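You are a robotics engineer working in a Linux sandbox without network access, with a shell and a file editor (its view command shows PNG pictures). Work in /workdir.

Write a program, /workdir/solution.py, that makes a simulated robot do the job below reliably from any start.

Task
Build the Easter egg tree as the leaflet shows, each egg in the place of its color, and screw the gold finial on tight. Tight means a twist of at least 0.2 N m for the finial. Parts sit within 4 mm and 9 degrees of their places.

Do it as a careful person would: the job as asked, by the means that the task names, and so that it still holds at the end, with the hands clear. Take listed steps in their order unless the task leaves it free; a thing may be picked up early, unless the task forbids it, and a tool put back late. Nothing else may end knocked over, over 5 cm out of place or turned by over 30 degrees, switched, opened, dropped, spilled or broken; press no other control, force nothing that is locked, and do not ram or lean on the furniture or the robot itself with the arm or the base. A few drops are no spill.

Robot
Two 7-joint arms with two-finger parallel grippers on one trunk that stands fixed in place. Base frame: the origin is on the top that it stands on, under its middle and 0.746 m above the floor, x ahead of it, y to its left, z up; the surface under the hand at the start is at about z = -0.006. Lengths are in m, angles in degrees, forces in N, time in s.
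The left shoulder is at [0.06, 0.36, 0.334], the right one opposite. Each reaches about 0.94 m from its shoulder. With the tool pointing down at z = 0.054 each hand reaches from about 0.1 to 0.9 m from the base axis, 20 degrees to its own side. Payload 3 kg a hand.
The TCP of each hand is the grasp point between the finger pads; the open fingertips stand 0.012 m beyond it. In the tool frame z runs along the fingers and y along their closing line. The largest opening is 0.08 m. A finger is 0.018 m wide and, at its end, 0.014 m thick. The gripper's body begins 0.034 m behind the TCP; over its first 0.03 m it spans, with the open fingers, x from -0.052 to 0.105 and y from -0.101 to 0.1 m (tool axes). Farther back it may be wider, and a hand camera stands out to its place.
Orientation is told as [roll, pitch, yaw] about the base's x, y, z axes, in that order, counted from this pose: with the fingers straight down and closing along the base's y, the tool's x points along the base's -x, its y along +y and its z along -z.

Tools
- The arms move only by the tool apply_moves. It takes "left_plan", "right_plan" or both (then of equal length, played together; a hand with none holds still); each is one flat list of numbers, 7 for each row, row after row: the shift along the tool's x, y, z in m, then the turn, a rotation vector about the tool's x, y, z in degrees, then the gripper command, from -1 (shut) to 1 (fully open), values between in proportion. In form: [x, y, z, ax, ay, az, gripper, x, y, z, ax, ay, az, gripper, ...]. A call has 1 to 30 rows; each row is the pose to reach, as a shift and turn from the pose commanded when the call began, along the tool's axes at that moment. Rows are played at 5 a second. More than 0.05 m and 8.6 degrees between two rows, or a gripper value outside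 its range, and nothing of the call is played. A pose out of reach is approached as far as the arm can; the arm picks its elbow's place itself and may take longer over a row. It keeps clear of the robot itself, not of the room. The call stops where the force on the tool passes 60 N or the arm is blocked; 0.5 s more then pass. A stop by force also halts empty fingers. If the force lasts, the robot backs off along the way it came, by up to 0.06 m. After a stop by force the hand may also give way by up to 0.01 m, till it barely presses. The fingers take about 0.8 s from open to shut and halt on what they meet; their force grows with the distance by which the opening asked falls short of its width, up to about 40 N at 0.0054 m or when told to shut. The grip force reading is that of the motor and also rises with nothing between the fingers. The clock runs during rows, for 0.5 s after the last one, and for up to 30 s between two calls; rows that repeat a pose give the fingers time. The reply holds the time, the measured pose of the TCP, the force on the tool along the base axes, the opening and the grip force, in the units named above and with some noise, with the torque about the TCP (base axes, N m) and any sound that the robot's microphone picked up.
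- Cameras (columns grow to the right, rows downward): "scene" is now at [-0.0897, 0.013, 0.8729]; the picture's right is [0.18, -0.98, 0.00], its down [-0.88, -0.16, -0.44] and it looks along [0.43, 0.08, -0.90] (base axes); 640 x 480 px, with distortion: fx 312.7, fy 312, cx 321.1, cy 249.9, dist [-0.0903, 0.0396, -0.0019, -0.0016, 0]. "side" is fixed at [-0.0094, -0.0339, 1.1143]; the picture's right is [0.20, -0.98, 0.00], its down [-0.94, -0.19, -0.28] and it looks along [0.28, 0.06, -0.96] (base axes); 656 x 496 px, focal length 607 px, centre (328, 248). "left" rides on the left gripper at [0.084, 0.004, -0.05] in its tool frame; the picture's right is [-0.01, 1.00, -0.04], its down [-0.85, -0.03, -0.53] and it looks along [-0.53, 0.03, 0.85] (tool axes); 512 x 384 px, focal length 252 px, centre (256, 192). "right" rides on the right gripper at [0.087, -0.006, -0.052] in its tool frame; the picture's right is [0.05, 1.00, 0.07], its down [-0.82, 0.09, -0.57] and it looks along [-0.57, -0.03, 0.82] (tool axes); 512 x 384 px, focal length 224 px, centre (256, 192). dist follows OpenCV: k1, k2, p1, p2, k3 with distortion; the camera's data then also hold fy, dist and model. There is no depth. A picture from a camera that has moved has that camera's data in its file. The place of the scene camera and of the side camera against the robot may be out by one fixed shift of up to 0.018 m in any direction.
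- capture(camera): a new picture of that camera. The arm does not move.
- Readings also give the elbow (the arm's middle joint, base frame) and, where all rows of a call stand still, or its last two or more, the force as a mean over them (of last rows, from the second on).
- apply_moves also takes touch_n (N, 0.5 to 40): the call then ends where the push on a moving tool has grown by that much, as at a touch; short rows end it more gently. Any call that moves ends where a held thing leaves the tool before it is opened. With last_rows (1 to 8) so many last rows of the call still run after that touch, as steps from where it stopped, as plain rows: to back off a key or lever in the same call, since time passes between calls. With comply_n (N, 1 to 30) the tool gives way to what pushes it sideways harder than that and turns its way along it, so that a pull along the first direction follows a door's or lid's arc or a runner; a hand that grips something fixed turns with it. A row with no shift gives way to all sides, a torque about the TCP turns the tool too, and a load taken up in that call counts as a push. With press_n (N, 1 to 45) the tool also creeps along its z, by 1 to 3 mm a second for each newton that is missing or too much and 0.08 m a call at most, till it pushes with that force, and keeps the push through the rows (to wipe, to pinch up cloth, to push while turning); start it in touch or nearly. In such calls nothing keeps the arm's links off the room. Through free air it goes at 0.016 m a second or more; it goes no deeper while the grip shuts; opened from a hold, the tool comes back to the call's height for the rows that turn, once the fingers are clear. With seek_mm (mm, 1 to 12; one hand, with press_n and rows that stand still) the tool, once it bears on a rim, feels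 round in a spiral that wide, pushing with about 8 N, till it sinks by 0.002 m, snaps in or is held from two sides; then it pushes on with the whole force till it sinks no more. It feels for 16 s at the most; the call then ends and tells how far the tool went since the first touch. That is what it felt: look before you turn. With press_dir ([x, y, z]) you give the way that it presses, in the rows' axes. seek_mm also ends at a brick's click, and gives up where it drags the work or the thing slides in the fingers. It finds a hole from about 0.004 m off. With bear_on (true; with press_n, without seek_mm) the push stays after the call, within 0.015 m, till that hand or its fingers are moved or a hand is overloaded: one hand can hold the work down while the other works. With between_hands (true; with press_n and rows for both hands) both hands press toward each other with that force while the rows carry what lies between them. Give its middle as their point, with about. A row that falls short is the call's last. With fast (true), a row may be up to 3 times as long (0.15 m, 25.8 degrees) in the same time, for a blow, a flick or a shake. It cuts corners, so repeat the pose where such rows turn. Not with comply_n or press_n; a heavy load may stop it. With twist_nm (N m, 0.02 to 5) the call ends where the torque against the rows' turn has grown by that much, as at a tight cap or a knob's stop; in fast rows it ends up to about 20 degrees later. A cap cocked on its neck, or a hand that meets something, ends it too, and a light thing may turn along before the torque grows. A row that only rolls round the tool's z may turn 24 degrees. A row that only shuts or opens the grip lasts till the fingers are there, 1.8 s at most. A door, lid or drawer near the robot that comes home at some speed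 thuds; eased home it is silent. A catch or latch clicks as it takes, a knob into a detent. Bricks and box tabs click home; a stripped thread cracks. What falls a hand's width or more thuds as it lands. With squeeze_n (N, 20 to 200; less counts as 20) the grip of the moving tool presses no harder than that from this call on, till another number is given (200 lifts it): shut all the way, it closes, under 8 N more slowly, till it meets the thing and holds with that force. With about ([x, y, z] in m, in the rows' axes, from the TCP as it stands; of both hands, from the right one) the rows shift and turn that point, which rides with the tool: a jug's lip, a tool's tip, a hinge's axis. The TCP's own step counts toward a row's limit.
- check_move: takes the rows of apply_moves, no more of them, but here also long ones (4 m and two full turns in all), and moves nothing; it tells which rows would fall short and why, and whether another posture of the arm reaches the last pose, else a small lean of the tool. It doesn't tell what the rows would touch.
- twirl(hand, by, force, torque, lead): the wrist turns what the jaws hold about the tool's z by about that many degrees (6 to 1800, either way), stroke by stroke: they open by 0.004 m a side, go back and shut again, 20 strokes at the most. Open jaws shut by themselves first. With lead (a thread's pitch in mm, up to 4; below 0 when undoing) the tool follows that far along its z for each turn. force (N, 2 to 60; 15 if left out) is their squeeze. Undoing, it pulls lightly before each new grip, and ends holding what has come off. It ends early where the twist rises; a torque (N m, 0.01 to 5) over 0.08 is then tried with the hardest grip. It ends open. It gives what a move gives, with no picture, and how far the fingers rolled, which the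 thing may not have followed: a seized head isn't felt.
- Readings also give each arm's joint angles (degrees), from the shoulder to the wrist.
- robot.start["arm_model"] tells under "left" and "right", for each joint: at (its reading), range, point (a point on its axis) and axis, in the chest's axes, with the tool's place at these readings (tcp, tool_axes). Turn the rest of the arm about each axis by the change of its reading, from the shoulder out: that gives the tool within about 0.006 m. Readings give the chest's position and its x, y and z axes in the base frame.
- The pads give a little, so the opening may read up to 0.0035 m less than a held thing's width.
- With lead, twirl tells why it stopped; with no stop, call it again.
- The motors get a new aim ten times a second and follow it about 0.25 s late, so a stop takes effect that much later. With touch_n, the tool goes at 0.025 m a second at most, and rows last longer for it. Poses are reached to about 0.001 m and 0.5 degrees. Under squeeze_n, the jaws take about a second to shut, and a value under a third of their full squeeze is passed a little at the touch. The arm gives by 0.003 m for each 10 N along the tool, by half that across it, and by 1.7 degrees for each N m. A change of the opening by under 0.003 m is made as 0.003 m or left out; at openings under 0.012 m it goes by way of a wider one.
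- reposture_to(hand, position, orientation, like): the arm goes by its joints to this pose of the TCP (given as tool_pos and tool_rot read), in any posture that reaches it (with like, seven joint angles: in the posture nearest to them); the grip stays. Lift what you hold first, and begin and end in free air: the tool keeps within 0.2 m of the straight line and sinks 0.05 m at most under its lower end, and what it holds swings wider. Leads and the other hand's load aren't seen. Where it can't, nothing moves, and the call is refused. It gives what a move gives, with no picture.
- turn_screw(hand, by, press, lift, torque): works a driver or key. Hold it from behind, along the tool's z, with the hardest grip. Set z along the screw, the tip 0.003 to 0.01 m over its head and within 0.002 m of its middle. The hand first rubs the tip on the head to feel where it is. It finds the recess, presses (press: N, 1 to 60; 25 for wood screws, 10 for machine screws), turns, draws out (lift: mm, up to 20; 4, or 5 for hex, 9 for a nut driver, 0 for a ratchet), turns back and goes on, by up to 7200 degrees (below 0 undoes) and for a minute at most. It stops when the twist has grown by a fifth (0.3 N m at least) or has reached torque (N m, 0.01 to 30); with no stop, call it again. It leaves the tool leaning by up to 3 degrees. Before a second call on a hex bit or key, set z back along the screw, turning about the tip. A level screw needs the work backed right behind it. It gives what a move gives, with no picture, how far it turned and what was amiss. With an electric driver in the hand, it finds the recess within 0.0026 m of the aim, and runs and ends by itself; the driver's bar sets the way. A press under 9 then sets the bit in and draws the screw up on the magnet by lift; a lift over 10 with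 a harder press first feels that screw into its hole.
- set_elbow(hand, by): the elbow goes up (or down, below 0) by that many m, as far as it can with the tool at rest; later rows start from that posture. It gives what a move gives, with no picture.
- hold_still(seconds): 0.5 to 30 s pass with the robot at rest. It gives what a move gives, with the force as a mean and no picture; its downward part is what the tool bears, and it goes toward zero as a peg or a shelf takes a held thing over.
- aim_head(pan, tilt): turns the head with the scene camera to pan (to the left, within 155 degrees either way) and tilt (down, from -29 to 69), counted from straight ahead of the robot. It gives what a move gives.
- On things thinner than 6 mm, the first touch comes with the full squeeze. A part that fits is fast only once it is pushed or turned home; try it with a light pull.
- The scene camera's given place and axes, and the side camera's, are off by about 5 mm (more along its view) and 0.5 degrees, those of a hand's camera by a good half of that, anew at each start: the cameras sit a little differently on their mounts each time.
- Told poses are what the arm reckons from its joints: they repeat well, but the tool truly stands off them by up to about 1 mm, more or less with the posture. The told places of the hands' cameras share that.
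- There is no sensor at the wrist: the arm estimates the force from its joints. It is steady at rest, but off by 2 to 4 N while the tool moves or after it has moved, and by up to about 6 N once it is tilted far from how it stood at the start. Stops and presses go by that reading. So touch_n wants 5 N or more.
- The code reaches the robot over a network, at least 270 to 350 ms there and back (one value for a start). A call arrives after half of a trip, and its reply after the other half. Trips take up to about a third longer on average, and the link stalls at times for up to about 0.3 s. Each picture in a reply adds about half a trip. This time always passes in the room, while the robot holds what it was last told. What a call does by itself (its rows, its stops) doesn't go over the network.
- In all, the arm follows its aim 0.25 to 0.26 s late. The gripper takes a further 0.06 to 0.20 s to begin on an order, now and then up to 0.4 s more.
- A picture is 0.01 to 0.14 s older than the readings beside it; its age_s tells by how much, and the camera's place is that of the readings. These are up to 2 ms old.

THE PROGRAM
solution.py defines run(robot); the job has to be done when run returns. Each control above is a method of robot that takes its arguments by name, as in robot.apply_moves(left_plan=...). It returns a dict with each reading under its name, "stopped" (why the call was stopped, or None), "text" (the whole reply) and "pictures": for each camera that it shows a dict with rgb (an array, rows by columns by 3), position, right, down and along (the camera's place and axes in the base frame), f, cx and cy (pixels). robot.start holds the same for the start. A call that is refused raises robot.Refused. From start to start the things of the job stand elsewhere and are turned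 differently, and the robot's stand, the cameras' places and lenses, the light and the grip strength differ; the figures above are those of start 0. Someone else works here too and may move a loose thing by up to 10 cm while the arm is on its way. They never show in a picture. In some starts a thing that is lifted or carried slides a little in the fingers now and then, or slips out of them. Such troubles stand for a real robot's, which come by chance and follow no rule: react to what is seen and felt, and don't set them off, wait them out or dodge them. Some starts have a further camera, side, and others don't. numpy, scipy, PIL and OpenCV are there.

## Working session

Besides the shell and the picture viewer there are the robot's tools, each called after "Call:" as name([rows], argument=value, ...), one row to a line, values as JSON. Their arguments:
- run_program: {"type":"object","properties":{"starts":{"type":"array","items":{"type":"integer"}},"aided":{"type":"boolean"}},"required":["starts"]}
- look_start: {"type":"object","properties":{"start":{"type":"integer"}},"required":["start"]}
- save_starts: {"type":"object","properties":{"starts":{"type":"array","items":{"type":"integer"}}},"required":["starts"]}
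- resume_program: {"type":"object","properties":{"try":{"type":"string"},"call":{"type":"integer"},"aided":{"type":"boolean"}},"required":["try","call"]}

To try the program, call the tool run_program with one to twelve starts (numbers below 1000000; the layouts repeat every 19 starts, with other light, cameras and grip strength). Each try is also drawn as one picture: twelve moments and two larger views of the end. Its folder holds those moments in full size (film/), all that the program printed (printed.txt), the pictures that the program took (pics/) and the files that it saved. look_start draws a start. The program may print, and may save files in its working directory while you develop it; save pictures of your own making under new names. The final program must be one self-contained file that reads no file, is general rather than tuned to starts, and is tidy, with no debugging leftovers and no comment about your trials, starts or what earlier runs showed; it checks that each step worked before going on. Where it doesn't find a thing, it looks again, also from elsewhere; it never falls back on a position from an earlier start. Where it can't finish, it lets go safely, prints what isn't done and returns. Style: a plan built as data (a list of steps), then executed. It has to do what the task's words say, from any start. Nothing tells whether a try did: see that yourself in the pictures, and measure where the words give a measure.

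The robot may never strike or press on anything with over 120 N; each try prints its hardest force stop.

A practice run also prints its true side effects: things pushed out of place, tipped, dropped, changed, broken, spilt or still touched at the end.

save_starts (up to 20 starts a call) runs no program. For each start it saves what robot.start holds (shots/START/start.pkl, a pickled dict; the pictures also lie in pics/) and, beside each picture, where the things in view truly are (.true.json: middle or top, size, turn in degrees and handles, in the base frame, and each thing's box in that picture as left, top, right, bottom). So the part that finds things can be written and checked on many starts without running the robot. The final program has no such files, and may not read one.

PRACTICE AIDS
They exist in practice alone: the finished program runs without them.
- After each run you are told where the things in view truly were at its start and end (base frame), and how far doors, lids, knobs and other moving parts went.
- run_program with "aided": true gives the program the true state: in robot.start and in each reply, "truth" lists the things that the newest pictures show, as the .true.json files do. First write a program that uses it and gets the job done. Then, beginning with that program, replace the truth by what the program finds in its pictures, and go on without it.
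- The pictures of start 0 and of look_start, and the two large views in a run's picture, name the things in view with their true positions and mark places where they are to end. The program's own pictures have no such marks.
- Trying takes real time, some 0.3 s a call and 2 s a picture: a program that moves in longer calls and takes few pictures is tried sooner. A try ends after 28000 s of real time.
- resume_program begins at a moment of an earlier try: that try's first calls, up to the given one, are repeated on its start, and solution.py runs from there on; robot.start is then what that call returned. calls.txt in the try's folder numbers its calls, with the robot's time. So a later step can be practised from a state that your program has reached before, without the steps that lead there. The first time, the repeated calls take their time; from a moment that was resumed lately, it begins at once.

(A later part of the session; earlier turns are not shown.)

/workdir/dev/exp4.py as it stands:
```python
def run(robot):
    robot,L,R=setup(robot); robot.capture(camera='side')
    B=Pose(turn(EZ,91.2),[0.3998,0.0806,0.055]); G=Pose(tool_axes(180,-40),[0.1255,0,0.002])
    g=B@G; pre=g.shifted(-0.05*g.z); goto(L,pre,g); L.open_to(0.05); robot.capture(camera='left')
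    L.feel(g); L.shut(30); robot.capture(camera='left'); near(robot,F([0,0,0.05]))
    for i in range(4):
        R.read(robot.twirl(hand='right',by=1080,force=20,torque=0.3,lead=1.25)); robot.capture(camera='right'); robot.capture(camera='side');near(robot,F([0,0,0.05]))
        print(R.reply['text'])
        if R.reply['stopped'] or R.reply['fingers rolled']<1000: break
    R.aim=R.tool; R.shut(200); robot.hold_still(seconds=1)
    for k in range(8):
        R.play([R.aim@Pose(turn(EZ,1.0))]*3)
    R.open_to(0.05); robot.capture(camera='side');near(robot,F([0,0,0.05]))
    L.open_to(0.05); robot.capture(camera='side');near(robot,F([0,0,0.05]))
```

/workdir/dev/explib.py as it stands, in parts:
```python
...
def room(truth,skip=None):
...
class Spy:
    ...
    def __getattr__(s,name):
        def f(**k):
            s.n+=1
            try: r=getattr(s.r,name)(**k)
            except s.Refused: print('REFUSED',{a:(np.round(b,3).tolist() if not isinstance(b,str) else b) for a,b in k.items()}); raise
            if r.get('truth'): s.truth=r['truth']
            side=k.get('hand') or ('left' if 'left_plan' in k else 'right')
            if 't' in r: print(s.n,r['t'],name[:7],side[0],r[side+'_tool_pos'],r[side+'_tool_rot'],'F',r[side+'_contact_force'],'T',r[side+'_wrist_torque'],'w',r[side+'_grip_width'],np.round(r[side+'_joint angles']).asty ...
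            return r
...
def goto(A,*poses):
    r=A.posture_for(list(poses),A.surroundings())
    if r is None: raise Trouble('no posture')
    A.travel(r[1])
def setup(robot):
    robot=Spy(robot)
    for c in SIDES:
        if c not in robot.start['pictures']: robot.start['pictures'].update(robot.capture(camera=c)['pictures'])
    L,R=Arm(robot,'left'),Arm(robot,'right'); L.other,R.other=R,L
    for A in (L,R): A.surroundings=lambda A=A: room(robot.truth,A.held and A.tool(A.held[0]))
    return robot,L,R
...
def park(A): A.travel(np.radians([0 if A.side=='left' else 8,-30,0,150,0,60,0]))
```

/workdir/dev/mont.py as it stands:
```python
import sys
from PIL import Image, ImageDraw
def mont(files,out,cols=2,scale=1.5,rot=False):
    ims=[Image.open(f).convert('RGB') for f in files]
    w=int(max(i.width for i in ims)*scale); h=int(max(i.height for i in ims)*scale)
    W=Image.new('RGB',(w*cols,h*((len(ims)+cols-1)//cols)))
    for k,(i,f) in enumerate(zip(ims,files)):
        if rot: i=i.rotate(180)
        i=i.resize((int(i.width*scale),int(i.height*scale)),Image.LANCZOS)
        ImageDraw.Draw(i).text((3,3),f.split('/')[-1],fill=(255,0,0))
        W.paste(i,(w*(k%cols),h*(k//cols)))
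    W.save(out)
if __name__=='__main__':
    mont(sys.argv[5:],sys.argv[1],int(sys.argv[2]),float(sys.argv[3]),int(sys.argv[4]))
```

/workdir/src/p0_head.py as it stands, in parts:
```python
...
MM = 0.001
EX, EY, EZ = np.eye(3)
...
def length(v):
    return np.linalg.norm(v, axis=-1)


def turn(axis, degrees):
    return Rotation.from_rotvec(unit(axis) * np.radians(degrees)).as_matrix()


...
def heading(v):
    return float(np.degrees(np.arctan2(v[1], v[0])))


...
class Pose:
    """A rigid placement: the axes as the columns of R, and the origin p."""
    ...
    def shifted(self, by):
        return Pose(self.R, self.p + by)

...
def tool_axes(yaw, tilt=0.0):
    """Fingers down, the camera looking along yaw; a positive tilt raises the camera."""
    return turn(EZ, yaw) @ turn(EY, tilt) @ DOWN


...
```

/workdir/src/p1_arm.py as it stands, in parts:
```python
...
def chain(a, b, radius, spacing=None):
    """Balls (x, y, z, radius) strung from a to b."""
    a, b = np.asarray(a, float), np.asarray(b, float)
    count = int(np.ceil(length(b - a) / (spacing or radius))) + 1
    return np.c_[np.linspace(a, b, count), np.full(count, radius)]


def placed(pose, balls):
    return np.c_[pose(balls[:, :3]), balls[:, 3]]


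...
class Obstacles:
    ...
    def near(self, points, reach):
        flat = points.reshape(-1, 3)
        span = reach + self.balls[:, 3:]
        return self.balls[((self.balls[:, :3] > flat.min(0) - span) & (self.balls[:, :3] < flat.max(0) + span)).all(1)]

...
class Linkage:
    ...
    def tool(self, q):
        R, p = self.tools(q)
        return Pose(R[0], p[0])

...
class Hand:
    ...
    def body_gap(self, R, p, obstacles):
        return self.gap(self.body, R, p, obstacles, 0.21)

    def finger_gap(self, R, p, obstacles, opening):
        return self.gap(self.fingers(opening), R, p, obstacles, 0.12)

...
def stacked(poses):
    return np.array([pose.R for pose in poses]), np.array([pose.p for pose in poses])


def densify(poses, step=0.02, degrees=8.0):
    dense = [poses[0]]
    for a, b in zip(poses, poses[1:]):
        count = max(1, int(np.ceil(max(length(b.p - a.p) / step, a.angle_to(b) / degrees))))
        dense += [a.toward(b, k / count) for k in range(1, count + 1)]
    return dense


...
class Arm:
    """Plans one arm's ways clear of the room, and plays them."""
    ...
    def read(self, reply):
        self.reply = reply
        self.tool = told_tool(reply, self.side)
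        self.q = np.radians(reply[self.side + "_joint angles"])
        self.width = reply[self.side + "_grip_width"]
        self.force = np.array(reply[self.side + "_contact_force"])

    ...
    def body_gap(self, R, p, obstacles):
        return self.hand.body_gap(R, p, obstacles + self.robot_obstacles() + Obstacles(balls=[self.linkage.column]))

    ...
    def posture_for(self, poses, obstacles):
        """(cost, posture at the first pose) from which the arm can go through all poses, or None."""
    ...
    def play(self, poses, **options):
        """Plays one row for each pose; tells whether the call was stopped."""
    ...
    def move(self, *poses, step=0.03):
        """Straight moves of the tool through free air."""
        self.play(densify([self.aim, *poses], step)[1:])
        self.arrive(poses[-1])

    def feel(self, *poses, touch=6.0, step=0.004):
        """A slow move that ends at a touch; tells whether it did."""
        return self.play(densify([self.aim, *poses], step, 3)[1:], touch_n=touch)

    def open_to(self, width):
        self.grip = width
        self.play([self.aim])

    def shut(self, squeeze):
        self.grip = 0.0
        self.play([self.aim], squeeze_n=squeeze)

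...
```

```bash
cd /workdir && python - <<'E'
s=open('src/p1_arm.py').read()
old=s[s.index("    def feel(self, *poses"):s.index("    def open_to(self, width):")]
new='''    def feel(self, goal, touch=6.0, step=0.004):
        """A slow straight move that ends at a touch; tells whether it did. A touch counts when it repeats."""
        for attempt in range(5):
            before = self.tool.p
            if not self.play(densify([self.aim, goal], step, 3)[1:], touch_n=touch):
                return False
            if attempt and length(self.tool.p - before) < 1.2 * MM:
                break
        return True

'''
open('src/p1_arm.py','w').write(s.replace(old,new))
s=open('dev/exp4.py').read()
s=s.replace("        print(R.reply['text'])\n","").replace("by=1080","by=720").replace("<1000","<700")
open('dev/exp4.py','w').write(s)
E
cat src/p0_head.py src/p1_arm.py dev/explib.py dev/exp4.py > solution.py
```

```text
(no output)
```

Call:
resume_program(try="011_start0", call=213, aided=true)

```text
start 0: the program ran to its end; ended at 511 s after 27 calls; force stops 0; side effects: the hand isn't clear of et branch0; picture: runs/013_start0/film.png
truly, at the start (base frame, m): longest branch middle [0.361, 0.333, 0.024], turned 86.0 degrees; spacer bead middle [0.472, -0.049, 0.016], turned -168.0 degrees; pink peg egg middle [0.499, 0.13, 0.024], turned 79.0 degrees; blue peg egg middle [0.437, -0.224, 0.024], turned -119.0 degrees; long branch middle [0.488, 0.333, 0.024], turned 80.0 degrees; spacer bead middle [0.218, 0.259, 0.016], turned -115.0 degrees; yellow peg egg middle [0.269, 0.018, 0.024], turned 102.0 degrees; green peg egg middle [0.446, -0.298, 0.024], turned 145.0 degrees; short branch middle [0.275, 0.324, 0.024], turned 80.0 degrees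; spacer bead middle [0.17, 0.17, 0.008], turned 75.0 degrees; blue peg egg middle [0.36, -0.131, 0.024], turned -44.0 degrees; pink peg egg middle [0.572, -0.314, 0.009], turned 101.0 degrees; shortest branch middle [0.421, 0.334, 0.024], turned 102.0 degrees; spacer bead middle [0.144, -0.044, 0.008], turned 6.0 degrees; green peg egg middle [0.522, -0.203, 0.024], turned -56.0 degrees; yellow peg egg middle [0.348, -0.3, 0.024], turned -141.0 degrees
truly, at the end (base frame, m): longest branch middle [0.399, 0.08, 0.06], turned 91.0 degrees; spacer bead middle [0.399, 0.081, 0.074], turned -99.0 degrees; pink peg egg middle [0.499, 0.13, 0.024], turned 79.0 degrees; blue peg egg middle [0.437, -0.224, 0.024], turned -119.0 degrees; long branch middle [0.399, 0.08, 0.098], turned -179.0 degrees; spacer bead middle [0.399, 0.08, 0.188], turned 124.0 degrees; yellow peg egg middle [0.269, 0.018, 0.024], turned 102.0 degrees; green peg egg middle [0.446, -0.298, 0.024], turned 145.0 degrees; short branch middle [0.399, 0.08, 0.136], turned 90.0 degrees; spacer bead middle [0.399, 0.08, 0.15], turned 42.0 degrees; blue peg egg middle [0.36, -0.131, 0.024], turned -44.0 degrees; pink peg egg middle [0.572, -0.314, 0.009], turned 101.0 degrees; shortest branch middle [0.399, 0.08, 0.174], turned 180.0 degrees; spacer bead middle [0.399, 0.08, 0.112], turned -76.0 degrees; green peg egg middle [0.522, -0.203, 0.024], turned -56.0 degrees; yellow peg egg middle [0.348, -0.3, 0.024], turned -141.0 degrees
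3968, 0.2387, 0.0954] [-0.4, -39.9, -88.4] F [-1.0, -0.9, 2.6] T [0.12, -0.33, -0.03] w 0.04 [   5    4    4  159   79   40 -152] 
5 441.9 apply_m l [0.3968, 0.2386, 0.0956] [0.2, -39.8, -88.8] F [-3.3, -1.8, 4.5] T [0.36, -0.52, 0.08] w 0.05  
7 443.8 apply_m l [0.3965, 0.2369, 0.0933] [0.2, -39.8, -88.7] F [-1.4, -3.5, 1.3] T [0.35, -0.24, 0.05] w 0.05  ["stopped in row 3 (left hand): the force on the tool changed by as much as was asked; the commanded pose now lies on the row's line, as far along as the tool got"]
8 447.0 apply_m l [0.3971, 0.2059, 0.0572] [-0.1, -40.3, -88.8] F [-2.2, -0.3, 0.8] T [-0.13, -0.24, 0.1] w 0.05  
9 448.9 apply_m l [0.3971, 0.206, 0.0572] [-0.1, -40.3, -88.8] F [-2.2, -0.1, 1.0] T [-0.15, -0.24, 0.1] w 0.0263  
  TRUTH longest branch [0.4, 0.08, 0.06] 91.0 0
11 491.3 twirl r [0.3988, 0.0802, 0.221] [0.5, 0.9, 33.1] F [1.1, -0.3, 0.1] T [0.04, 0.06, 0.28] w 0.0459  ['fingers rolled: 416.0', 'strokes: 5', 'stopped: the twist at the wrist rose to the torque asked for']
  TRUTH longest branch [0.399, 0.08, 0.06] 91.0 0
14 494.1 apply_m r [0.3989, 0.0803, 0.221] [0.5, 0.9, 33.1] F [1.2, -0.1, 0.1] T [0.04, 0.03, 0.29] w 0.0296  
15 495.9 hold_st r [0.3989, 0.0803, 0.221] [0.4, 0.9, 33.2] F [1.5, -0.1, 0.1] T [0.03, 0.02, 0.31] w 0.0296  
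16 497.4 apply_m r [0.3989, 0.0803, 0.221] [0.4, 0.9, 32.5] F [1.7, -0.5, 0.2] T [0.03, 0.08, 0.54] w 0.0296  
17 498.8 apply_m r [0.3989, 0.0803, 0.221] [0.3, 0.9, 31.4] F [1.7, -0.3, 0.4] T [0.0, 0.09, 0.53] w 0.0296  
18 500.3 apply_m r [0.3989, 0.0802, 0.221] [0.3, 0.9, 30.6] F [1.6, -0.5, 0.1] T [0.02, 0.11, 0.61] w 0.0296  
19 501.7 apply_m r [0.3989, 0.0802, 0.221] [0.2, 0.9, 29.5] F [1.1, -0.2, 0.3] T [0.01, 0.09, 0.53] w 0.0296  
20 503.2 apply_m r [0.3989, 0.0802, 0.221] [0.2, 0.9, 28.4] F [1.7, -0.2, 0.4] T [0.04, 0.14, 0.51] w 0.0296  
21 504.6 apply_m r [0.3989, 0.0802, 0.221] [0.2, 0.9, 27.3] F [1.0, -0.3, 0.3] T [0.01, 0.06, 0.49] w 0.0296  
22 506.1 apply_m r [0.3989, 0.0802, 0.221] [0.2, 0.9, 26.6] F [1.3, -0.3, -0.4] T [-0.01, 0.03, 0.51] w 0.03  
23 507.5 apply_m r [0.3989, 0.0802, 0.221] [0.2, 0.9, 25.3] F [1.7, -0.5, -0.4] T [0.09, 0.05, 0.5] w 0.03  
24 508.8 apply_m r [0.3988, 0.0802, 0.2209] [0.2, 0.9, 24.8] F [1.3, -0.7, -0.4] T [0.07, 0.04, 0.23] w 0.05  
  TRUTH longest branch [0.399, 0.08, 0.06] 91.0 0
26 510.8 apply_m l [0.3971, 0.2059, 0.0569] [-0.1, -40.3, -88.9] F [-1.4, -0.3, 1.9] T [0.09, -0.31, 0.04] w 0.0503  
  TRUTH longest branch [0.399, 0.08, 0.06] 91.0 0
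```

```bash
cd /workdir && grep -v -E '^(left_|right_|chest|head)' runs/013_start0/printed.txt | cut -c1-430 | head -12
```

```text
4 440.6 repostu l [0.3968, 0.2387, 0.0954] [-0.4, -39.9, -88.4] F [-1.0, -0.9, 2.6] T [0.12, -0.33, -0.03] w 0.04 [   5    4    4  159   79   40 -152] 
5 441.9 apply_m l [0.3968, 0.2386, 0.0956] [0.2, -39.8, -88.8] F [-3.3, -1.8, 4.5] T [0.36, -0.52, 0.08] w 0.05  
7 443.8 apply_m l [0.3965, 0.2369, 0.0933] [0.2, -39.8, -88.7] F [-1.4, -3.5, 1.3] T [0.35, -0.24, 0.05] w 0.05  ["stopped in row 3 (left hand): the force on the tool changed by as much as was asked; the commanded pose now lies on the row's line, as far along as the tool got"]
8 447.0 apply_m l [0.3971, 0.2059, 0.0572] [-0.1, -40.3, -88.8] F [-2.2, -0.3, 0.8] T [-0.13, -0.24, 0.1] w 0.05  
9 448.9 apply_m l [0.3971, 0.206, 0.0572] [-0.1, -40.3, -88.8] F [-2.2, -0.1, 1.0] T [-0.15, -0.24, 0.1] w 0.0263  
  TRUTH longest branch [0.4, 0.08, 0.06] 91.0 0
11 491.3 twirl r [0.3988, 0.0802, 0.221] [0.5, 0.9, 33.1] F [1.1, -0.3, 0.1] T [0.04, 0.06, 0.28] w 0.0459  ['fingers rolled: 416.0', 'strokes: 5', 'stopped: the twist at the wrist rose to the torque asked for']
  TRUTH longest branch [0.399, 0.08, 0.06] 91.0 0
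14 494.1 apply_m r [0.3989, 0.0803, 0.221] [0.5, 0.9, 33.1] F [1.2, -0.1, 0.1] T [0.04, 0.03, 0.29] w 0.0296  
15 495.9 hold_st r [0.3989, 0.0803, 0.221] [0.4, 0.9, 33.2] F [1.5, -0.1, 0.1] T [0.03, 0.02, 0.31] w 0.0296  
16 497.4 apply_m r [0.3989, 0.0803, 0.221] [0.4, 0.9, 32.5] F [1.7, -0.5, 0.2] T [0.03, 0.08, 0.54] w 0.0296  
17 498.8 apply_m r [0.3989, 0.0803, 0.221] [0.3, 0.9, 31.4] F [1.7, -0.3, 0.4] T [0.0, 0.09, 0.53] w 0.0296  
```

```bash
cd /workdir && grep -n twirl runs/013_start0/calls.txt; cat > dev/exp5.py <<'E'
def fin(robot):
    r=robot.capture(camera='right'); T=r['truth']
    print('   N',len(T),[(t['name'],t['centre'],t['yaw'],t['size']) for t in T if 'fin' in t['name'] or 'shortest' in t['name'] or 'tree' in t['name'] or 'stand' in t['name']])
def run(robot):
    robot,L,R=setup(robot); L.grip=0
    robot.aim_head(pan=120,tilt=0); robot.capture(camera='scene'); robot.capture(camera='side'); fin(robot)
    for tq in (0.3,0.4,0.5,0.7,1.0,1.5):
        R.read(robot.twirl(hand='right',by=180,force=40,torque=tq,lead=1.25)); fin(robot)
E
cat src/p0_head.py src/p1_arm.py dev/explib.py dev/exp5.py > solution.py
```

```text
210:210 380.8 s twirl
213:213 434.4 s twirl
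224:224 491.3 s twirl
```

Call:
resume_program(try="013_start0", call=224, aided=true)

```text
start 0: the program ran to its end; ended at 611 s after 18 calls; force stops 0; side effects: et branch0 is still touched; picture: runs/014_start0/film.png
truly, at the start (base frame, m): longest branch middle [0.361, 0.333, 0.024], turned 86.0 degrees; spacer bead middle [0.472, -0.049, 0.016], turned -168.0 degrees; pink peg egg middle [0.499, 0.13, 0.024], turned 79.0 degrees; blue peg egg middle [0.437, -0.224, 0.024], turned -119.0 degrees; long branch middle [0.488, 0.333, 0.024], turned 80.0 degrees; spacer bead middle [0.218, 0.259, 0.016], turned -115.0 degrees; yellow peg egg middle [0.269, 0.018, 0.024], turned 102.0 degrees; green peg egg middle [0.446, -0.298, 0.024], turned 145.0 degrees; short branch middle [0.275, 0.324, 0.024], turned 80.0 degrees; spacer bead middle [0.17, 0.17, 0.008], turned 75.0 degrees; blue peg egg middle [0.36, -0.131, 0.024], turned -44.0 degrees; pink peg egg middle [0.572, -0.314, 0.009], turned 101.0 degrees; shortest branch middle [0.421, 0.334, 0.024], turned 102.0 degrees; spacer bead middle [0.144, -0.044, 0.008], turned 6.0 degrees; green peg egg middle [0.522, -0.203, 0.024], turned -56.0 degrees; yellow peg egg middle [0.348, -0.3, 0.024], turned -141.0 degrees
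truly, at the end (base frame, m): longest branch middle [0.384, 0.081, 0.06], turned 84.0 degrees; spacer bead middle [0.384, 0.082, 0.074], turned -106.0 degrees; pink peg egg middle [0.499, 0.13, 0.024], turned 79.0 degrees; blue peg egg middle [0.437, -0.224, 0.024], turned -119.0 degrees; long branch middle [0.384, 0.081, 0.098], turned 174.0 degrees; spacer bead middle [0.384, 0.081, 0.187], turned 118.0 degrees; yellow peg egg middle [0.269, 0.018, 0.024], turned 102.0 degrees; short branch middle [0.384, 0.081, 0.136], turned 84.0 degrees; spacer bead middle [0.384, 0.082, 0.15], turned 36.0 degrees; blue peg egg middle [0.36, -0.131, 0.024], turned -44.0 degrees; pink peg egg middle [0.572, -0.314, 0.009], turned 101.0 degrees; shortest branch middle [0.384, 0.081, 0.173], turned 174.0 degrees; spacer bead middle [0.384, 0.081, 0.112], turned -82.0 degrees; green peg egg middle [0.522, -0.203, 0.024], turned -56.0 degrees; yellow peg egg middle [0.348, -0.3, 0.024], turned -141.0 degrees; finial middle [0.384, 0.081, 0.224], turned 14.0 degrees
3 494.9 aim_hea r [0.399, 0.0803, 0.2212] [0.5, 0.9, 33.1] F [1.2, -0.4, 0.1] T [0.05, 0.07, 0.28] w 0.0459  
   N 16 [('shortest branch', [0.399, 0.08, 0.174], -179.0, [0.139, 0.031, 0.02]), ('finial', [0.399, 0.08, 0.224], 94.0, [0.03, 0.03, 0.046])]
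7 508.6 twirl r [0.3991, 0.0803, 0.221] [0.2, 0.9, 29.6] F [0.9, -0.4, -1.0] T [-0.02, 0.06, 0.17] w 0.0455  ['fingers rolled: 1.0', 'strokes: 2', 'stopped: the twist at the wrist rose to the torque asked for']
   N 16 [('shortest branch', [0.399, 0.08, 0.174], -179.0, [0.139, 0.031, 0.02]), ('finial', [0.399, 0.08, 0.224], 88.0, [0.03, 0.03, 0.046])]
9 522.0 twirl r [0.3993, 0.08, 0.2208] [0.1, 0.8, 13.4] F [0.0, -1.5, 0.3] T [0.02, -0.05, 0.19] w 0.0455  ['fingers rolled: 1.0', 'strokes: 2', 'stopped: the twist at the wrist rose to the torque asked for']
   N 16 [('shortest branch', [0.399, 0.08, 0.173], -179.0, [0.139, 0.031, 0.02]), ('finial', [0.399, 0.08, 0.224], 70.0, [0.03, 0.03, 0.046])]
11 535.5 twirl r [0.3993, 0.0797, 0.2203] [0.1, 0.9, -1.4] F [0.4, 0.4, -1.3] T [-0.27, 0.12, 0.06] w 0.0455  ['fingers rolled: 1.0', 'strokes: 2', 'stopped: the twist at the wrist rose to the torque asked for']
   N 16 [('shortest branch', [0.399, 0.079, 0.174], -179.0, [0.139, 0.031, 0.02]), ('finial', [0.399, 0.079, 0.224], 54.0, [0.03, 0.03, 0.046])]
13 558.6 twirl r [0.3996, 0.0778, 0.22] [0.4, 0.0, 91.1] F [-1.1, 0.6, -0.3] T [-0.33, -0.07, 0.18] w 0.0455  ['fingers rolled: 26.0', 'strokes: 2', 'stopped: the twist at the wrist rose to the torque asked for']
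   N 16 [('shortest branch', [0.399, 0.079, 0.173], -179.0, [0.139, 0.031, 0.02]), ('finial', [0.399, 0.079, 0.224], 34.0, [0.03, 0.03, 0.046]), ('tree stand', [0.399, 0.08, 0.106], -89.0, [0.156, 0.156, 0.207])]
15 579.7 twirl r [0.3966, 0.077, 0.2224] [1.0, 0.0, 92.0] F [-0.3, -0.7, -0.1] T [-0.09, 0.11, 0.08] w 0.0455  ['fingers rolled: 180.0', 'strokes: 3']
   N 16 [('shortest branch', [0.393, 0.081, 0.173], 178.0, [0.139, 0.031, 0.02]), ('finial', [0.393, 0.08, 0.224], 18.0, [0.03, 0.03, 0.046])]
17 609.9 twirl r [0.3887, 0.0818, 0.2273] [0.7, 0.5, 7.6] F [-0.1, 0.4, -0.3] T [-0.15, -0.04, 0.16] w 0.0459  ['fingers rolled: 180.0', 'strokes: 4']
   N 16 [('shortest branch', [0.384, 0.081, 0.173], 174.0, [0.139, 0.031, 0.02]), ('finial', [0.384, 0.081, 0.224], 14.0, [0.03, 0.03, 0.046])]
```

```bash
cd /workdir
cat > dev/exp6.py <<'E'
def see(robot,p):
    r=robot.capture(camera='right'); T=r['truth']
    e=min(T,key=lambda t:length(np.array(t['centre'])-p)); print('   ',[(t['name'][:8],t['centre'],t['yaw'],t['tilt']) for t in T if t is e or 'longest' in t['name']])
def run(robot):
    robot,L,R=setup(robot)
    R.move(R.aim.shifted(0.06*EZ)); L.open_to(0.05); L.move(L.aim.shifted(-0.06*L.aim.z))
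    T=Pose(turn(EZ,0.9),[0.3992,0.0803,0.002])
    tree=Obstacles(balls=[placed(T,chain(d*-r+z*EZ,d*r+z*EZ,0.015)) for d,r,z in ((EY,.1255,.058),(EX,.103,.096),(EY,.0755,.134),(EX,.0555,.172))]+[placed(T,chain((0,0,0),(0,0,.235),.016))])
    for A in (L,R): A.surroundings=lambda A=A: room(robot.truth,A.held and A.tool(A.held[0]))+tree
    park(L)
    p=[0.36,-0.131,0.024]
    for rep in range(2):
        p=np.array(near(robot,p)['centre']); g=Pose(tool_axes(-60,-20),[p[0],p[1],0.002+0.019])
        goto(R,g.shifted(0.06*EZ),g); R.open_to(0.05); robot.capture(camera='right')
    R.move(g.shifted(0.03*EZ)); R.feel(g); R.shut(25); R.move(g.shifted(0.06*EZ)); R.held=([0,0,0],); see(robot,R.tool.p)
    g=Pose(tool_axes(-89,-20),T([0,-0.1255,0.0583+0.019])); pre=g.shifted(0.025*EZ-0.03*EY); goto(R,pre,g); R.move(g.shifted(0.02*EZ),step=0.01); see(robot,R.tool.p)
    for off in ((0,0),(1.2,0),(2,0),(0,2),(4,0)):
        h=g.shifted(np.r_[off,0]*MM); print('OFF',off)
        R.move(h.shifted(0.014*EZ),step=0.005); R.feel(h.shifted(0.005*EZ),step=0.002); see(robot,R.tool.p); R.feel(h,step=0.002); see(robot,R.tool.p); R.move(h.shifted(0.016*EZ),step=0.004)
    R.move(g.shifted(0.014*EZ),step=0.005); see(robot,R.tool.p); R.feel(g.shifted(0.003*EZ),step=0.002); R.open_to(0.045); see(robot,R.tool.p); R.move(R.aim.shifted(-0.05*R.aim.z)); see(robot,g.p)
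E
cat src/p0_head.py src/p1_arm.py dev/explib.py dev/exp6.py > solution.py
```

```text
(no output)
```

Call:
resume_program(try="013_start0", call=224, aided=true)

```text
start 0: the program crashed; ended at 521 s after 19 calls; force stops 0; side effects: et egg4 is still touched; picture: runs/015_start0/film.png
truly, at the start (base frame, m): longest branch middle [0.361, 0.333, 0.024], turned 86.0 degrees; spacer bead middle [0.472, -0.049, 0.016], turned -168.0 degrees; pink peg egg middle [0.499, 0.13, 0.024], turned 79.0 degrees; blue peg egg middle [0.437, -0.224, 0.024], turned -119.0 degrees; long branch middle [0.488, 0.333, 0.024], turned 80.0 degrees; spacer bead middle [0.218, 0.259, 0.016], turned -115.0 degrees; yellow peg egg middle [0.269, 0.018, 0.024], turned 102.0 degrees; green peg egg middle [0.446, -0.298, 0.024], turned 145.0 degrees; short branch middle [0.275, 0.324, 0.024], turned 80.0 degrees; spacer bead middle [0.17, 0.17, 0.008], turned 75.0 degrees; blue peg egg middle [0.36, -0.131, 0.024], turned -44.0 degrees; pink peg egg middle [0.572, -0.314, 0.009], turned 101.0 degrees; shortest branch middle [0.421, 0.334, 0.024], turned 102.0 degrees; spacer bead middle [0.144, -0.044, 0.008], turned 6.0 degrees; green peg egg middle [0.522, -0.203, 0.024], turned -56.0 degrees; yellow peg egg middle [0.348, -0.3, 0.024], turned -141.0 degrees
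truly, at the end (base frame, m): longest branch middle [0.399, 0.08, 0.06], turned 91.0 degrees; pink peg egg middle [0.499, 0.13, 0.024], turned 79.0 degrees; blue peg egg middle [0.437, -0.224, 0.024], turned -119.0 degrees; long branch middle [0.399, 0.08, 0.098], turned -179.0 degrees; spacer bead middle [0.399, 0.08, 0.188], turned 125.0 degrees; yellow peg egg middle [0.269, 0.018, 0.024], turned 102.0 degrees; short branch middle [0.399, 0.08, 0.136], turned 91.0 degrees; blue peg egg middle [0.36, -0.13, 0.084], turned -44.0 degrees; pink peg egg middle [0.572, -0.314, 0.009], turned 101.0 degrees; shortest branch middle [0.399, 0.08, 0.174], turned -179.0 degrees; spacer bead middle [0.399, 0.08, 0.112], turned -76.0 degrees; green peg egg middle [0.522, -0.203, 0.024], turned -56.0 degrees; yellow peg egg middle [0.348, -0.3, 0.024], turned -141.0 degrees; finial middle [0.399, 0.08, 0.225], turned 94.0 degrees; tree stand middle [0.399, 0.08, 0.106], turned -90.0 degrees; project board middle [0.365, 0.08, 0.004], turned -88.0 degrees
.1, 0.1, 2.9] T [0.04, -0.29, 0.04] w 0.0503  
5 496.1 apply_m l [0.3964, 0.2445, 0.1028] [-0.1, -40.3, -88.8] F [0.1, -2.4, -0.2] T [0.04, -0.1, -0.07] w 0.0503  
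6 500.7 repostu l [0.4354, 0.3604, 0.3213] [-0.1, -0.1, 0.0] F [-2.5, -1.4, 2.3] T [0.15, -0.3, -0.09] w 0.0503 [  0 -30   0 150   0  60   0] 
  TRUTH blue peg egg [0.36, -0.131, 0.024] -44.0 0
7 503.4 repostu r [0.3985, 0.0808, 0.3302] [0.5, 0.9, 33.1] F [-0.2, -1.9, -0.7] T [0.09, 0.0, 0.12] w 0.0459 [ 30   2  23 116   0  62  20] 
8 506.5 repostu r [0.4917, -0.2492, 0.1956] [-10.7, -10.5, -35.5] F [0.0, 0.1, 0.5] T [-0.13, 0.28, 0.06] w 0.0459 [ 68  -5 -50 144 -26  45  75] 
9 508.9 repostu r [0.3603, -0.1306, 0.0809] [0.2, -20.0, -60.1] F [1.9, 0.5, -0.2] T [0.07, 0.19, 0.04] w 0.0459 [117  22 -67 157   4  21 106] 
10 510.2 apply_m r [0.3603, -0.1306, 0.0809] [0.2, -20.0, -60.0] F [1.8, 0.4, -0.1] T [0.07, 0.18, 0.05] w 0.05  
  TRUTH blue peg egg [0.36, -0.131, 0.024] -44.0 0
12 511.8 repostu r [0.3603, -0.1307, 0.0809] [0.2, -20.0, -60.0] F [1.8, 0.3, -0.1] T [0.08, 0.17, 0.04] w 0.05 [117  22 -67 157   4  21 106] 
13 512.8 apply_m r [0.3603, -0.1307, 0.0809] [0.1, -20.0, -60.0] F [1.8, 0.3, -0.1] T [0.08, 0.18, 0.05] w 0.05  
15 514.6 apply_m r [0.3598, -0.1313, 0.0509] [0.1, -20.1, -60.1] F [-0.5, -0.7, -0.6] T [0.01, 0.0, 0.15] w 0.05  
16 517.0 apply_m r [0.3596, -0.131, 0.0208] [0.1, -20.0, -60.0] F [1.5, -0.4, -0.5] T [-0.12, 0.19, 0.23] w 0.05  
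17 518.9 apply_m r [0.3596, -0.131, 0.0208] [0.1, -20.0, -60.0] F [1.6, -0.4, -0.5] T [-0.12, 0.19, 0.22] w 0.0303  
18 520.2 apply_m r [0.3598, -0.1309, 0.0806] [0.1, -20.0, -60.0] F [-0.1, -0.9, -1.8] T [-0.09, -0.1, 0.18] w 0.0303  
    [('longest ', [0.399, 0.08, 0.06], 91.0, 0), ('blue peg', [0.36, -0.131, 0.084], -44.0, 0)]
Traceback (most recent call last):
  File "solution.py", line 656, in run
    g=Pose(tool_axes(-89,-20),T([0,-0.1255,0.0583+0.019])); pre=g.shifted(0.025*EZ-0.03*EY); goto(R,pre,g); R.move(g.shifted(0.02*EZ),step=0.01); see(robot,R.tool.p)
                                                                                             ~~~~^^^^^^^^^
  File "solution.py", line 629, in goto
    if r is None: raise Trouble('no posture')
                  ^^^^^^^^^^^^^^^^^^^^^^^^^^^
<run_path>.Trouble: no posture
```

```bash
cd /workdir && cat > dev/reach.py <<'E'
import pickle,time
for f in ('src/p0_head.py','src/p1_arm.py','dev/explib.py'): exec(open(f).read())
class Rb: start=pickle.load(open('shots/0/start.pkl','rb'))
L,R=Arm(Rb,'left'),Arm(Rb,'right'); L.other,R.other=R,L
print(np.degrees(R.linkage.low),np.degrees(R.linkage.high))
for A in (L,R):
    A.q=np.radians([0 if A.side=='left' else 8,-30,0,150,0,60,0]); A.tool=A.linkage.tool(A.q)
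T=F
arms=((EY,.1255,.053),(EX,.103,.0915),(EY,.0755,.130),(EX,.0555,.1685))
tree=Obstacles(balls=[placed(T,chain(d*-(r+.008)+z*EZ+np.cross(d,EZ)*s,d*(r+.008)+z*EZ+np.cross(d,EZ)*s,0.006)) for d,r,z in arms for s in (-.006,.006)]+[placed(T,chain((0,0,0),(0,0,.235),.016))]+[placed(T,chain(s*d*r+z*EZ,s*d*r+(z+.013)*EZ,.003)) for d,r,z in arms for s in (-1,1)])
ob=room([])+tree
for d,r,z in arms[:2]:
  for s in (1,-1):
    print('peg',s*d,r)
    out=heading(T.R@(s*d))
    for tilt in (-35,-28,-20,-10,0,20,35,50,60):
        row=''
        for A in (L,R):
            for dy in range(-180,180,15):
                g=Pose(tool_axes(out+dy,tilt),T(s*d*r+(z+.0052+.019)*EZ)); P=[g.shifted(0.025*EZ),g]
                gap=min(A.body_gap(*stacked(P),ob).min(),A.hand.finger_gap(*stacked(P),ob+Obstacles(),0.045).min()+0.02)
                if gap<0.003: row+=' '; continue
                q=A.posture_for(P,ob)
                row+='.' if q is None else str(min(9,int(gap*500))) if q[0]<2.5 else 'x'
            row+=' | '
        print('%4d'%tilt,row)
E
python dev/reach.py
```

```text
[-164.  -99. -164.    6. -164.  -33. -209.] [164.  99. 164. 174. 164. 179. 119.]
peg [0. 1. 0.] 0.1255
 -35 997773             37779 | ......             ..... | 
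 -28 65445               5445 | ....5               .... | 
 -20 1   2               2    | .   2               .    | 
 -10                          |                          | 
   0           2   2          |               .          | 
  20         267334562        |         ........2        | 
  35        37999999973       |        ........973       | 
  50       2799999999.x2      |       2......999972      | 
  60       ..99999999.x4      |       ........99994      | 
peg [-0. -1. -0.] 0.1255
 -35 ...773             ..x7. | 997773             3x779 | 
 -28 ...45               5.x. | 65445               5445 | 
 -20 .   2               2    | 1   2               2    | 
 -10                          |                          | 
   0           2   2          |               2          | 
  20         267...562        |         267666962        | 
  35        3799....973       |        37999999973       | 
  50       27999....9972      |       27x.999999972      | 
  60       4999999..99..      |       49..9999999..      | 
peg [1. 0. 0.] 0.103
 -35    26               64   |    36               6    | 
 -28    34               43   |    34               43   | 
 -20     1               1    |     1               1    | 
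 -10                          |                          | 
   0           1   1          |           1   1          | 
  20         16732 561        |         166  2961        | 
  35         799999997        |         799999997        | 
  50         43....  3        |         3  ......        | 
  60            ..            |             ..           | 
peg [-1. -0. -0.] 0.103
 -35 9xx66               6xx8 | 9x666               66.. | 
 -28 54334               4334 | 54334               43.x | 
 -20     1               1    |     1               1    | 
 -10                          |                          | 
   0           1   1          |           1   1          | 
  20         16732 561        |         166  2961        | 
  35         7x9999997        |         799999997        | 
  50         xx9999998        |         8.999999x        | 
  60         ..x9x.998        |         8.999.99.        | 
```

```bash
cd /workdir && sed -i 's/tool_axes(-60,-20)/tool_axes(-100,35)/; s/tool_axes(-89,-20)/tool_axes(-104,35)/' dev/exp6.py && sed -i "s/or '')\$/or '')/" dev/explib.py && python - <<'E'
s=open('/workdir/dev/explib.py').read()
s=s.replace("[l for l in r['text']","[l[:60] for l in r['text']")
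open('/workdir/dev/explib.py','w').write(s)
E
cat src/p0_head.py src/p1_arm.py dev/explib.py dev/exp6.py > solution.py
```

```text
(no output)
```

Call:
resume_program(try="013_start0", call=224, aided=true)

```text
start 0: the program ran to its end; ended at 572 s after 64 calls; force stops 0; side effects: none; picture: runs/016_start0/film.png
truly, at the start (base frame, m): longest branch middle [0.361, 0.333, 0.024], turned 86.0 degrees; spacer bead middle [0.472, -0.049, 0.016], turned -168.0 degrees; pink peg egg middle [0.499, 0.13, 0.024], turned 79.0 degrees; blue peg egg middle [0.437, -0.224, 0.024], turned -119.0 degrees; long branch middle [0.488, 0.333, 0.024], turned 80.0 degrees; spacer bead middle [0.218, 0.259, 0.016], turned -115.0 degrees; yellow peg egg middle [0.269, 0.018, 0.024], turned 102.0 degrees; green peg egg middle [0.446, -0.298, 0.024], turned 145.0 degrees; short branch middle [0.275, 0.324, 0.024], turned 80.0 degrees; spacer bead middle [0.17, 0.17, 0.008], turned 75.0 degrees; blue peg egg middle [0.36, -0.131, 0.024], turned -44.0 degrees; pink peg egg middle [0.572, -0.314, 0.009], turned 101.0 degrees; shortest branch middle [0.421, 0.334, 0.024], turned 102.0 degrees; spacer bead middle [0.144, -0.044, 0.008], turned 6.0 degrees; green peg egg middle [0.522, -0.203, 0.024], turned -56.0 degrees; yellow peg egg middle [0.348, -0.3, 0.024], turned -141.0 degrees
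truly, at the end (base frame, m): longest branch middle [0.399, 0.08, 0.06], turned 91.0 degrees; pink peg egg middle [0.499, 0.13, 0.024], turned 79.0 degrees; blue peg egg middle [0.437, -0.224, 0.024], turned -119.0 degrees; long branch middle [0.399, 0.08, 0.098], turned -179.0 degrees; spacer bead middle [0.399, 0.08, 0.188], turned 125.0 degrees; yellow peg egg middle [0.269, 0.018, 0.024], turned 102.0 degrees; green peg egg middle [0.446, -0.298, 0.024], turned 145.0 degrees; short branch middle [0.399, 0.08, 0.136], turned 91.0 degrees; blue peg egg middle [0.401, -0.045, 0.082], turned -48.0 degrees; pink peg egg middle [0.572, -0.314, 0.009], turned 101.0 degrees; shortest branch middle [0.399, 0.08, 0.174], turned -180.0 degrees; spacer bead middle [0.4, 0.08, 0.112], turned -76.0 degrees; green peg egg middle [0.522, -0.203, 0.024], turned -56.0 degrees; yellow peg egg middle [0.348, -0.3, 0.024], turned -141.0 degrees; finial middle [0.399, 0.08, 0.225], turned 93.0 degrees; tree stand middle [0.399, 0.08, 0.106], turned -90.0 degrees
552.0 apply_m r [0.4013, -0.0432, 0.0887] [0.2, 34.9, -104.1] F [0.1, -0.4, 2.3] T [-0.18, -0.01, 0.16] w 0.0303  ['stopped in row 3 (right hand): the force on the tool changed']
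47 553.5 apply_m r [0.4012, -0.0435, 0.0887] [0.2, 34.9, -104.1] F [-0.3, 0.3, 1.9] T [-0.27, 0.0, 0.13] w 0.0303  ['stopped in row 3 (right hand): the force on the tool changed']
    [('longest ', [0.4, 0.08, 0.06], 91.0, 0), ('blue peg', [0.401, -0.043, 0.092], -48.0, 2)]
49 555.3 apply_m r [0.4012, -0.0432, 0.095] [-0.1, 35.3, -103.7] F [0.0, 1.7, -0.3] T [-0.39, 0.04, 0.0] w 0.0303  
OFF (4, 0)
50 556.4 apply_m r [0.405, -0.0451, 0.0927] [-0.1, 35.3, -103.7] F [-1.1, 0.3, 0.1] T [-0.36, 0.02, 0.1] w 0.0303  
51 558.1 apply_m r [0.4051, -0.0451, 0.0886] [-0.1, 35.3, -103.7] F [-1.4, 0.8, 1.2] T [-0.34, -0.05, -0.02] w 0.0303  ['stopped in row 4 (right hand): the force on the tool changed']
52 559.5 apply_m r [0.4046, -0.0453, 0.0888] [-0.1, 35.1, -103.9] F [-1.4, 0.4, -0.3] T [-0.24, -0.15, -0.05] w 0.0303  ['stopped in row 3 (right hand): the force on the tool changed']
    [('longest ', [0.4, 0.08, 0.06], 91.0, 0), ('blue peg', [0.405, -0.045, 0.092], -48.0, 2)]
54 561.5 apply_m r [0.4046, -0.0453, 0.0888] [-0.1, 35.1, -103.9] F [-1.3, 0.9, 0.3] T [-0.18, -0.14, -0.04] w 0.0303  ['stopped in row 3 (right hand): the force on the tool changed']
55 562.8 apply_m r [0.4048, -0.0456, 0.0888] [-0.1, 35.1, -103.9] F [-1.4, 1.1, 1.4] T [-0.18, -0.09, 0.01] w 0.0303  ['stopped in row 3 (right hand): the force on the tool changed']
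    [('longest ', [0.4, 0.08, 0.06], 91.0, 0), ('blue peg', [0.405, -0.045, 0.092], -48.0, 2)]
57 564.6 apply_m r [0.405, -0.0439, 0.095] [0.1, 34.7, -104.2] F [0.0, 0.1, -0.9] T [-0.03, -0.09, 0.08] w 0.0303  
58 565.6 apply_m r [0.4014, -0.0439, 0.0934] [0.1, 34.6, -104.3] F [0.0, 0.4, -0.6] T [0.07, -0.11, 0.2] w 0.0303  
    [('longest ', [0.4, 0.08, 0.06], 91.0, 0), ('blue peg', [0.401, -0.044, 0.097], -48.0, 2)]
60 568.2 apply_m r [0.4011, -0.0451, 0.0816] [0.1, 34.6, -104.3] F [0.9, -2.0, 1.1] T [-0.24, -0.13, 0.21] w 0.0303  
61 569.5 apply_m r [0.4011, -0.0441, 0.0814] [-0.2, 35.0, -104.5] F [-0.2, -0.2, 0.2] T [-0.2, -0.11, 0.24] w 0.0455  
    [('longest ', [0.399, 0.08, 0.06], 91.0, 0), ('blue peg', [0.401, -0.045, 0.082], -48.0, 0)]
63 571.2 apply_m r [0.3943, -0.0722, 0.1235] [-0.2, 35.0, -104.5] F [-0.9, -1.7, -0.4] T [0.06, 0.04, 0.18] w 0.0455  
    [('longest ', [0.399, 0.08, 0.06], 91.0, 0), ('blue peg', [0.401, -0.045, 0.082], -48.0, 0)]
```

```bash
cd /workdir && cut -c1-200 runs/016_start0/printed.txt | sed -n 18,52p
```

```text
20 520.3 apply_m r [0.4008, -0.0451, 0.0989] [0.2, 35.0, -104.1] F [-0.1, -2.3, -0.6] T [0.07, -0.26, 0.36] w 0.0303  
    [('longest ', [0.399, 0.08, 0.06], 91.0, 0), ('blue peg', [0.401, -0.045, 0.102], -48.0, 0)]
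OFF (0, 0)
22 522.1 apply_m r [0.4013, -0.0449, 0.093] [0.2, 35.0, -104.0] F [-1.2, -1.5, -0.5] T [0.06, -0.2, 0.32] w 0.0303  
23 523.9 apply_m r [0.4014, -0.0455, 0.0843] [0.2, 35.0, -104.1] F [-0.5, -2.1, -0.9] T [0.01, -0.09, 0.25] w 0.0303  
    [('longest ', [0.399, 0.08, 0.06], 91.0, 0), ('blue peg', [0.402, -0.045, 0.088], -48.0, 0)]
25 525.9 apply_m r [0.4012, -0.0456, 0.0791] [0.2, 35.0, -104.0] F [-0.7, -2.0, -1.1] T [0.04, -0.08, 0.18] w 0.0303  
    [('longest ', [0.399, 0.08, 0.06], 91.0, 0), ('blue peg', [0.401, -0.045, 0.082], -48.0, 0)]
27 528.1 apply_m r [0.4013, -0.0454, 0.0951] [0.2, 35.0, -104.0] F [-0.7, -0.4, -1.6] T [-0.02, -0.2, 0.03] w 0.0303  
OFF (1.2, 0)
28 529.1 apply_m r [0.4025, -0.0453, 0.0929] [0.2, 35.0, -104.0] F [-0.8, 0.3, -0.8] T [-0.16, -0.18, 0.08] w 0.0303  
29 531.0 apply_m r [0.4026, -0.0452, 0.0881] [0.2, 35.0, -104.1] F [-1.0, 0.0, -0.2] T [-0.27, -0.08, 0.1] w 0.0303  ['stopped in row 5 (right hand): the force on the tool changed']
30 532.4 apply_m r [0.4023, -0.0455, 0.0876] [0.2, 34.9, -104.0] F [-0.5, -0.8, -0.1] T [-0.18, -0.01, 0.14] w 0.0303  ['stopped in row 2 (right hand): the force on the tool changed']
    [('longest ', [0.399, 0.08, 0.06], 91.0, 0), ('blue peg', [0.402, -0.045, 0.091], -48.0, 0)]
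32 534.8 apply_m r [0.4022, -0.0454, 0.0793] [-0.1, 35.3, -103.7] F [0.2, -1.1, 0.1] T [-0.15, -0.07, 0.32] w 0.0303  
    [('longest ', [0.399, 0.08, 0.06], 91.0, 0), ('blue peg', [0.402, -0.045, 0.082], -48.0, 0)]
34 537.1 apply_m r [0.4023, -0.0445, 0.0953] [-0.1, 35.3, -103.7] F [0.4, -1.1, -1.2] T [-0.01, -0.07, 0.17] w 0.0303  
OFF (2, 0)
35 538.2 apply_m r [0.4035, -0.0449, 0.0927] [-0.1, 35.3, -103.7] F [0.0, -0.9, -0.3] T [-0.03, -0.18, 0.24] w 0.0303  
36 540.0 apply_m r [0.4036, -0.0447, 0.0888] [-0.1, 35.3, -103.7] F [-0.1, -1.0, 1.2] T [-0.04, 0.04, 0.32] w 0.0303  ['stopped in row 5 (right hand): the force on the tool changed']
37 541.4 apply_m r [0.4024, -0.0451, 0.0845] [-0.4, 34.7, -104.4] F [0.4, -0.8, 1.1] T [-0.11, 0.06, 0.33] w 0.0303  
    [('longest ', [0.399, 0.08, 0.06], 91.0, 0), ('blue peg', [0.403, -0.044, 0.088], -48.0, 2)]
39 543.4 apply_m r [0.4023, -0.045, 0.0793] [-0.4, 34.7, -104.3] F [1.0, -1.2, 0.9] T [-0.18, 0.07, 0.36] w 0.0303  
    [('longest ', [0.399, 0.08, 0.06], 91.0, 0), ('blue peg', [0.403, -0.045, 0.082], -48.0, 2)]
41 545.8 apply_m r [0.4026, -0.0454, 0.0954] [-0.4, 34.7, -104.3] F [1.0, -0.9, -1.5] T [-0.04, 0.03, 0.13] w 0.0303  
OFF (0, 2)
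42 546.8 apply_m r [0.4014, -0.0435, 0.0931] [-0.4, 34.7, -104.3] F [0.5, -0.9, -0.3] T [-0.04, -0.05, 0.2] w 0.0303  
43 548.6 apply_m r [0.4013, -0.0439, 0.0889] [-0.4, 34.7, -104.3] F [0.1, -0.6, 1.2] T [-0.17, 0.03, 0.18] w 0.0303  ['stopped in row 5 (right hand): the force on the tool changed']
44 550.0 apply_m r [0.4013, -0.0431, 0.0887] [0.2, 34.9, -104.1] F [0.0, -1.6, 1.0] T [-0.11, 0.01, 0.18] w 0.0303  ['stopped in row 3 (right hand): the force on the tool changed']
    [('longest ', [0.399, 0.08, 0.06], 91.0, 0), ('blue peg', [0.401, -0.043, 0.092], -48.0, 2)]
46 552.0 apply_m r [0.4013, -0.0432, 0.0887] [0.2, 34.9, -104.1] F [0.1, -0.4, 2.3] T [-0.18, -0.01, 0.16] w 0.0303  ['stopped in row 3 (right hand): the force on the tool changed']
47 553.5 apply_m r [0.4012, -0.0435, 0.0887] [0.2, 34.9, -104.1] F [-0.3, 0.3, 1.9] T [-0.27, 0.0, 0.13] w 0.0303  ['stopped in row 3 (right hand): the force on the tool changed']
    [('longest ', [0.4, 0.08, 0.06], 91.0, 0), ('blue peg', [0.401, -0.043, 0.092], -48.0, 2)]
49 555.3 apply_m r [0.4012, -0.0432, 0.095] [-0.1, 35.3, -103.7] F [0.0, 1.7, -0.3] T [-0.39, 0.04, 0.0] w 0.0303  
OFF (4, 0)
```

```bash
cd /workdir
python dev/mont.py view/a.png 3 0.9 0 $(for i in 0 1 2 3 4 5 6 7 8; do ls shots/$i/pics/*scene.png; done)
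```

```text
(no output)
```

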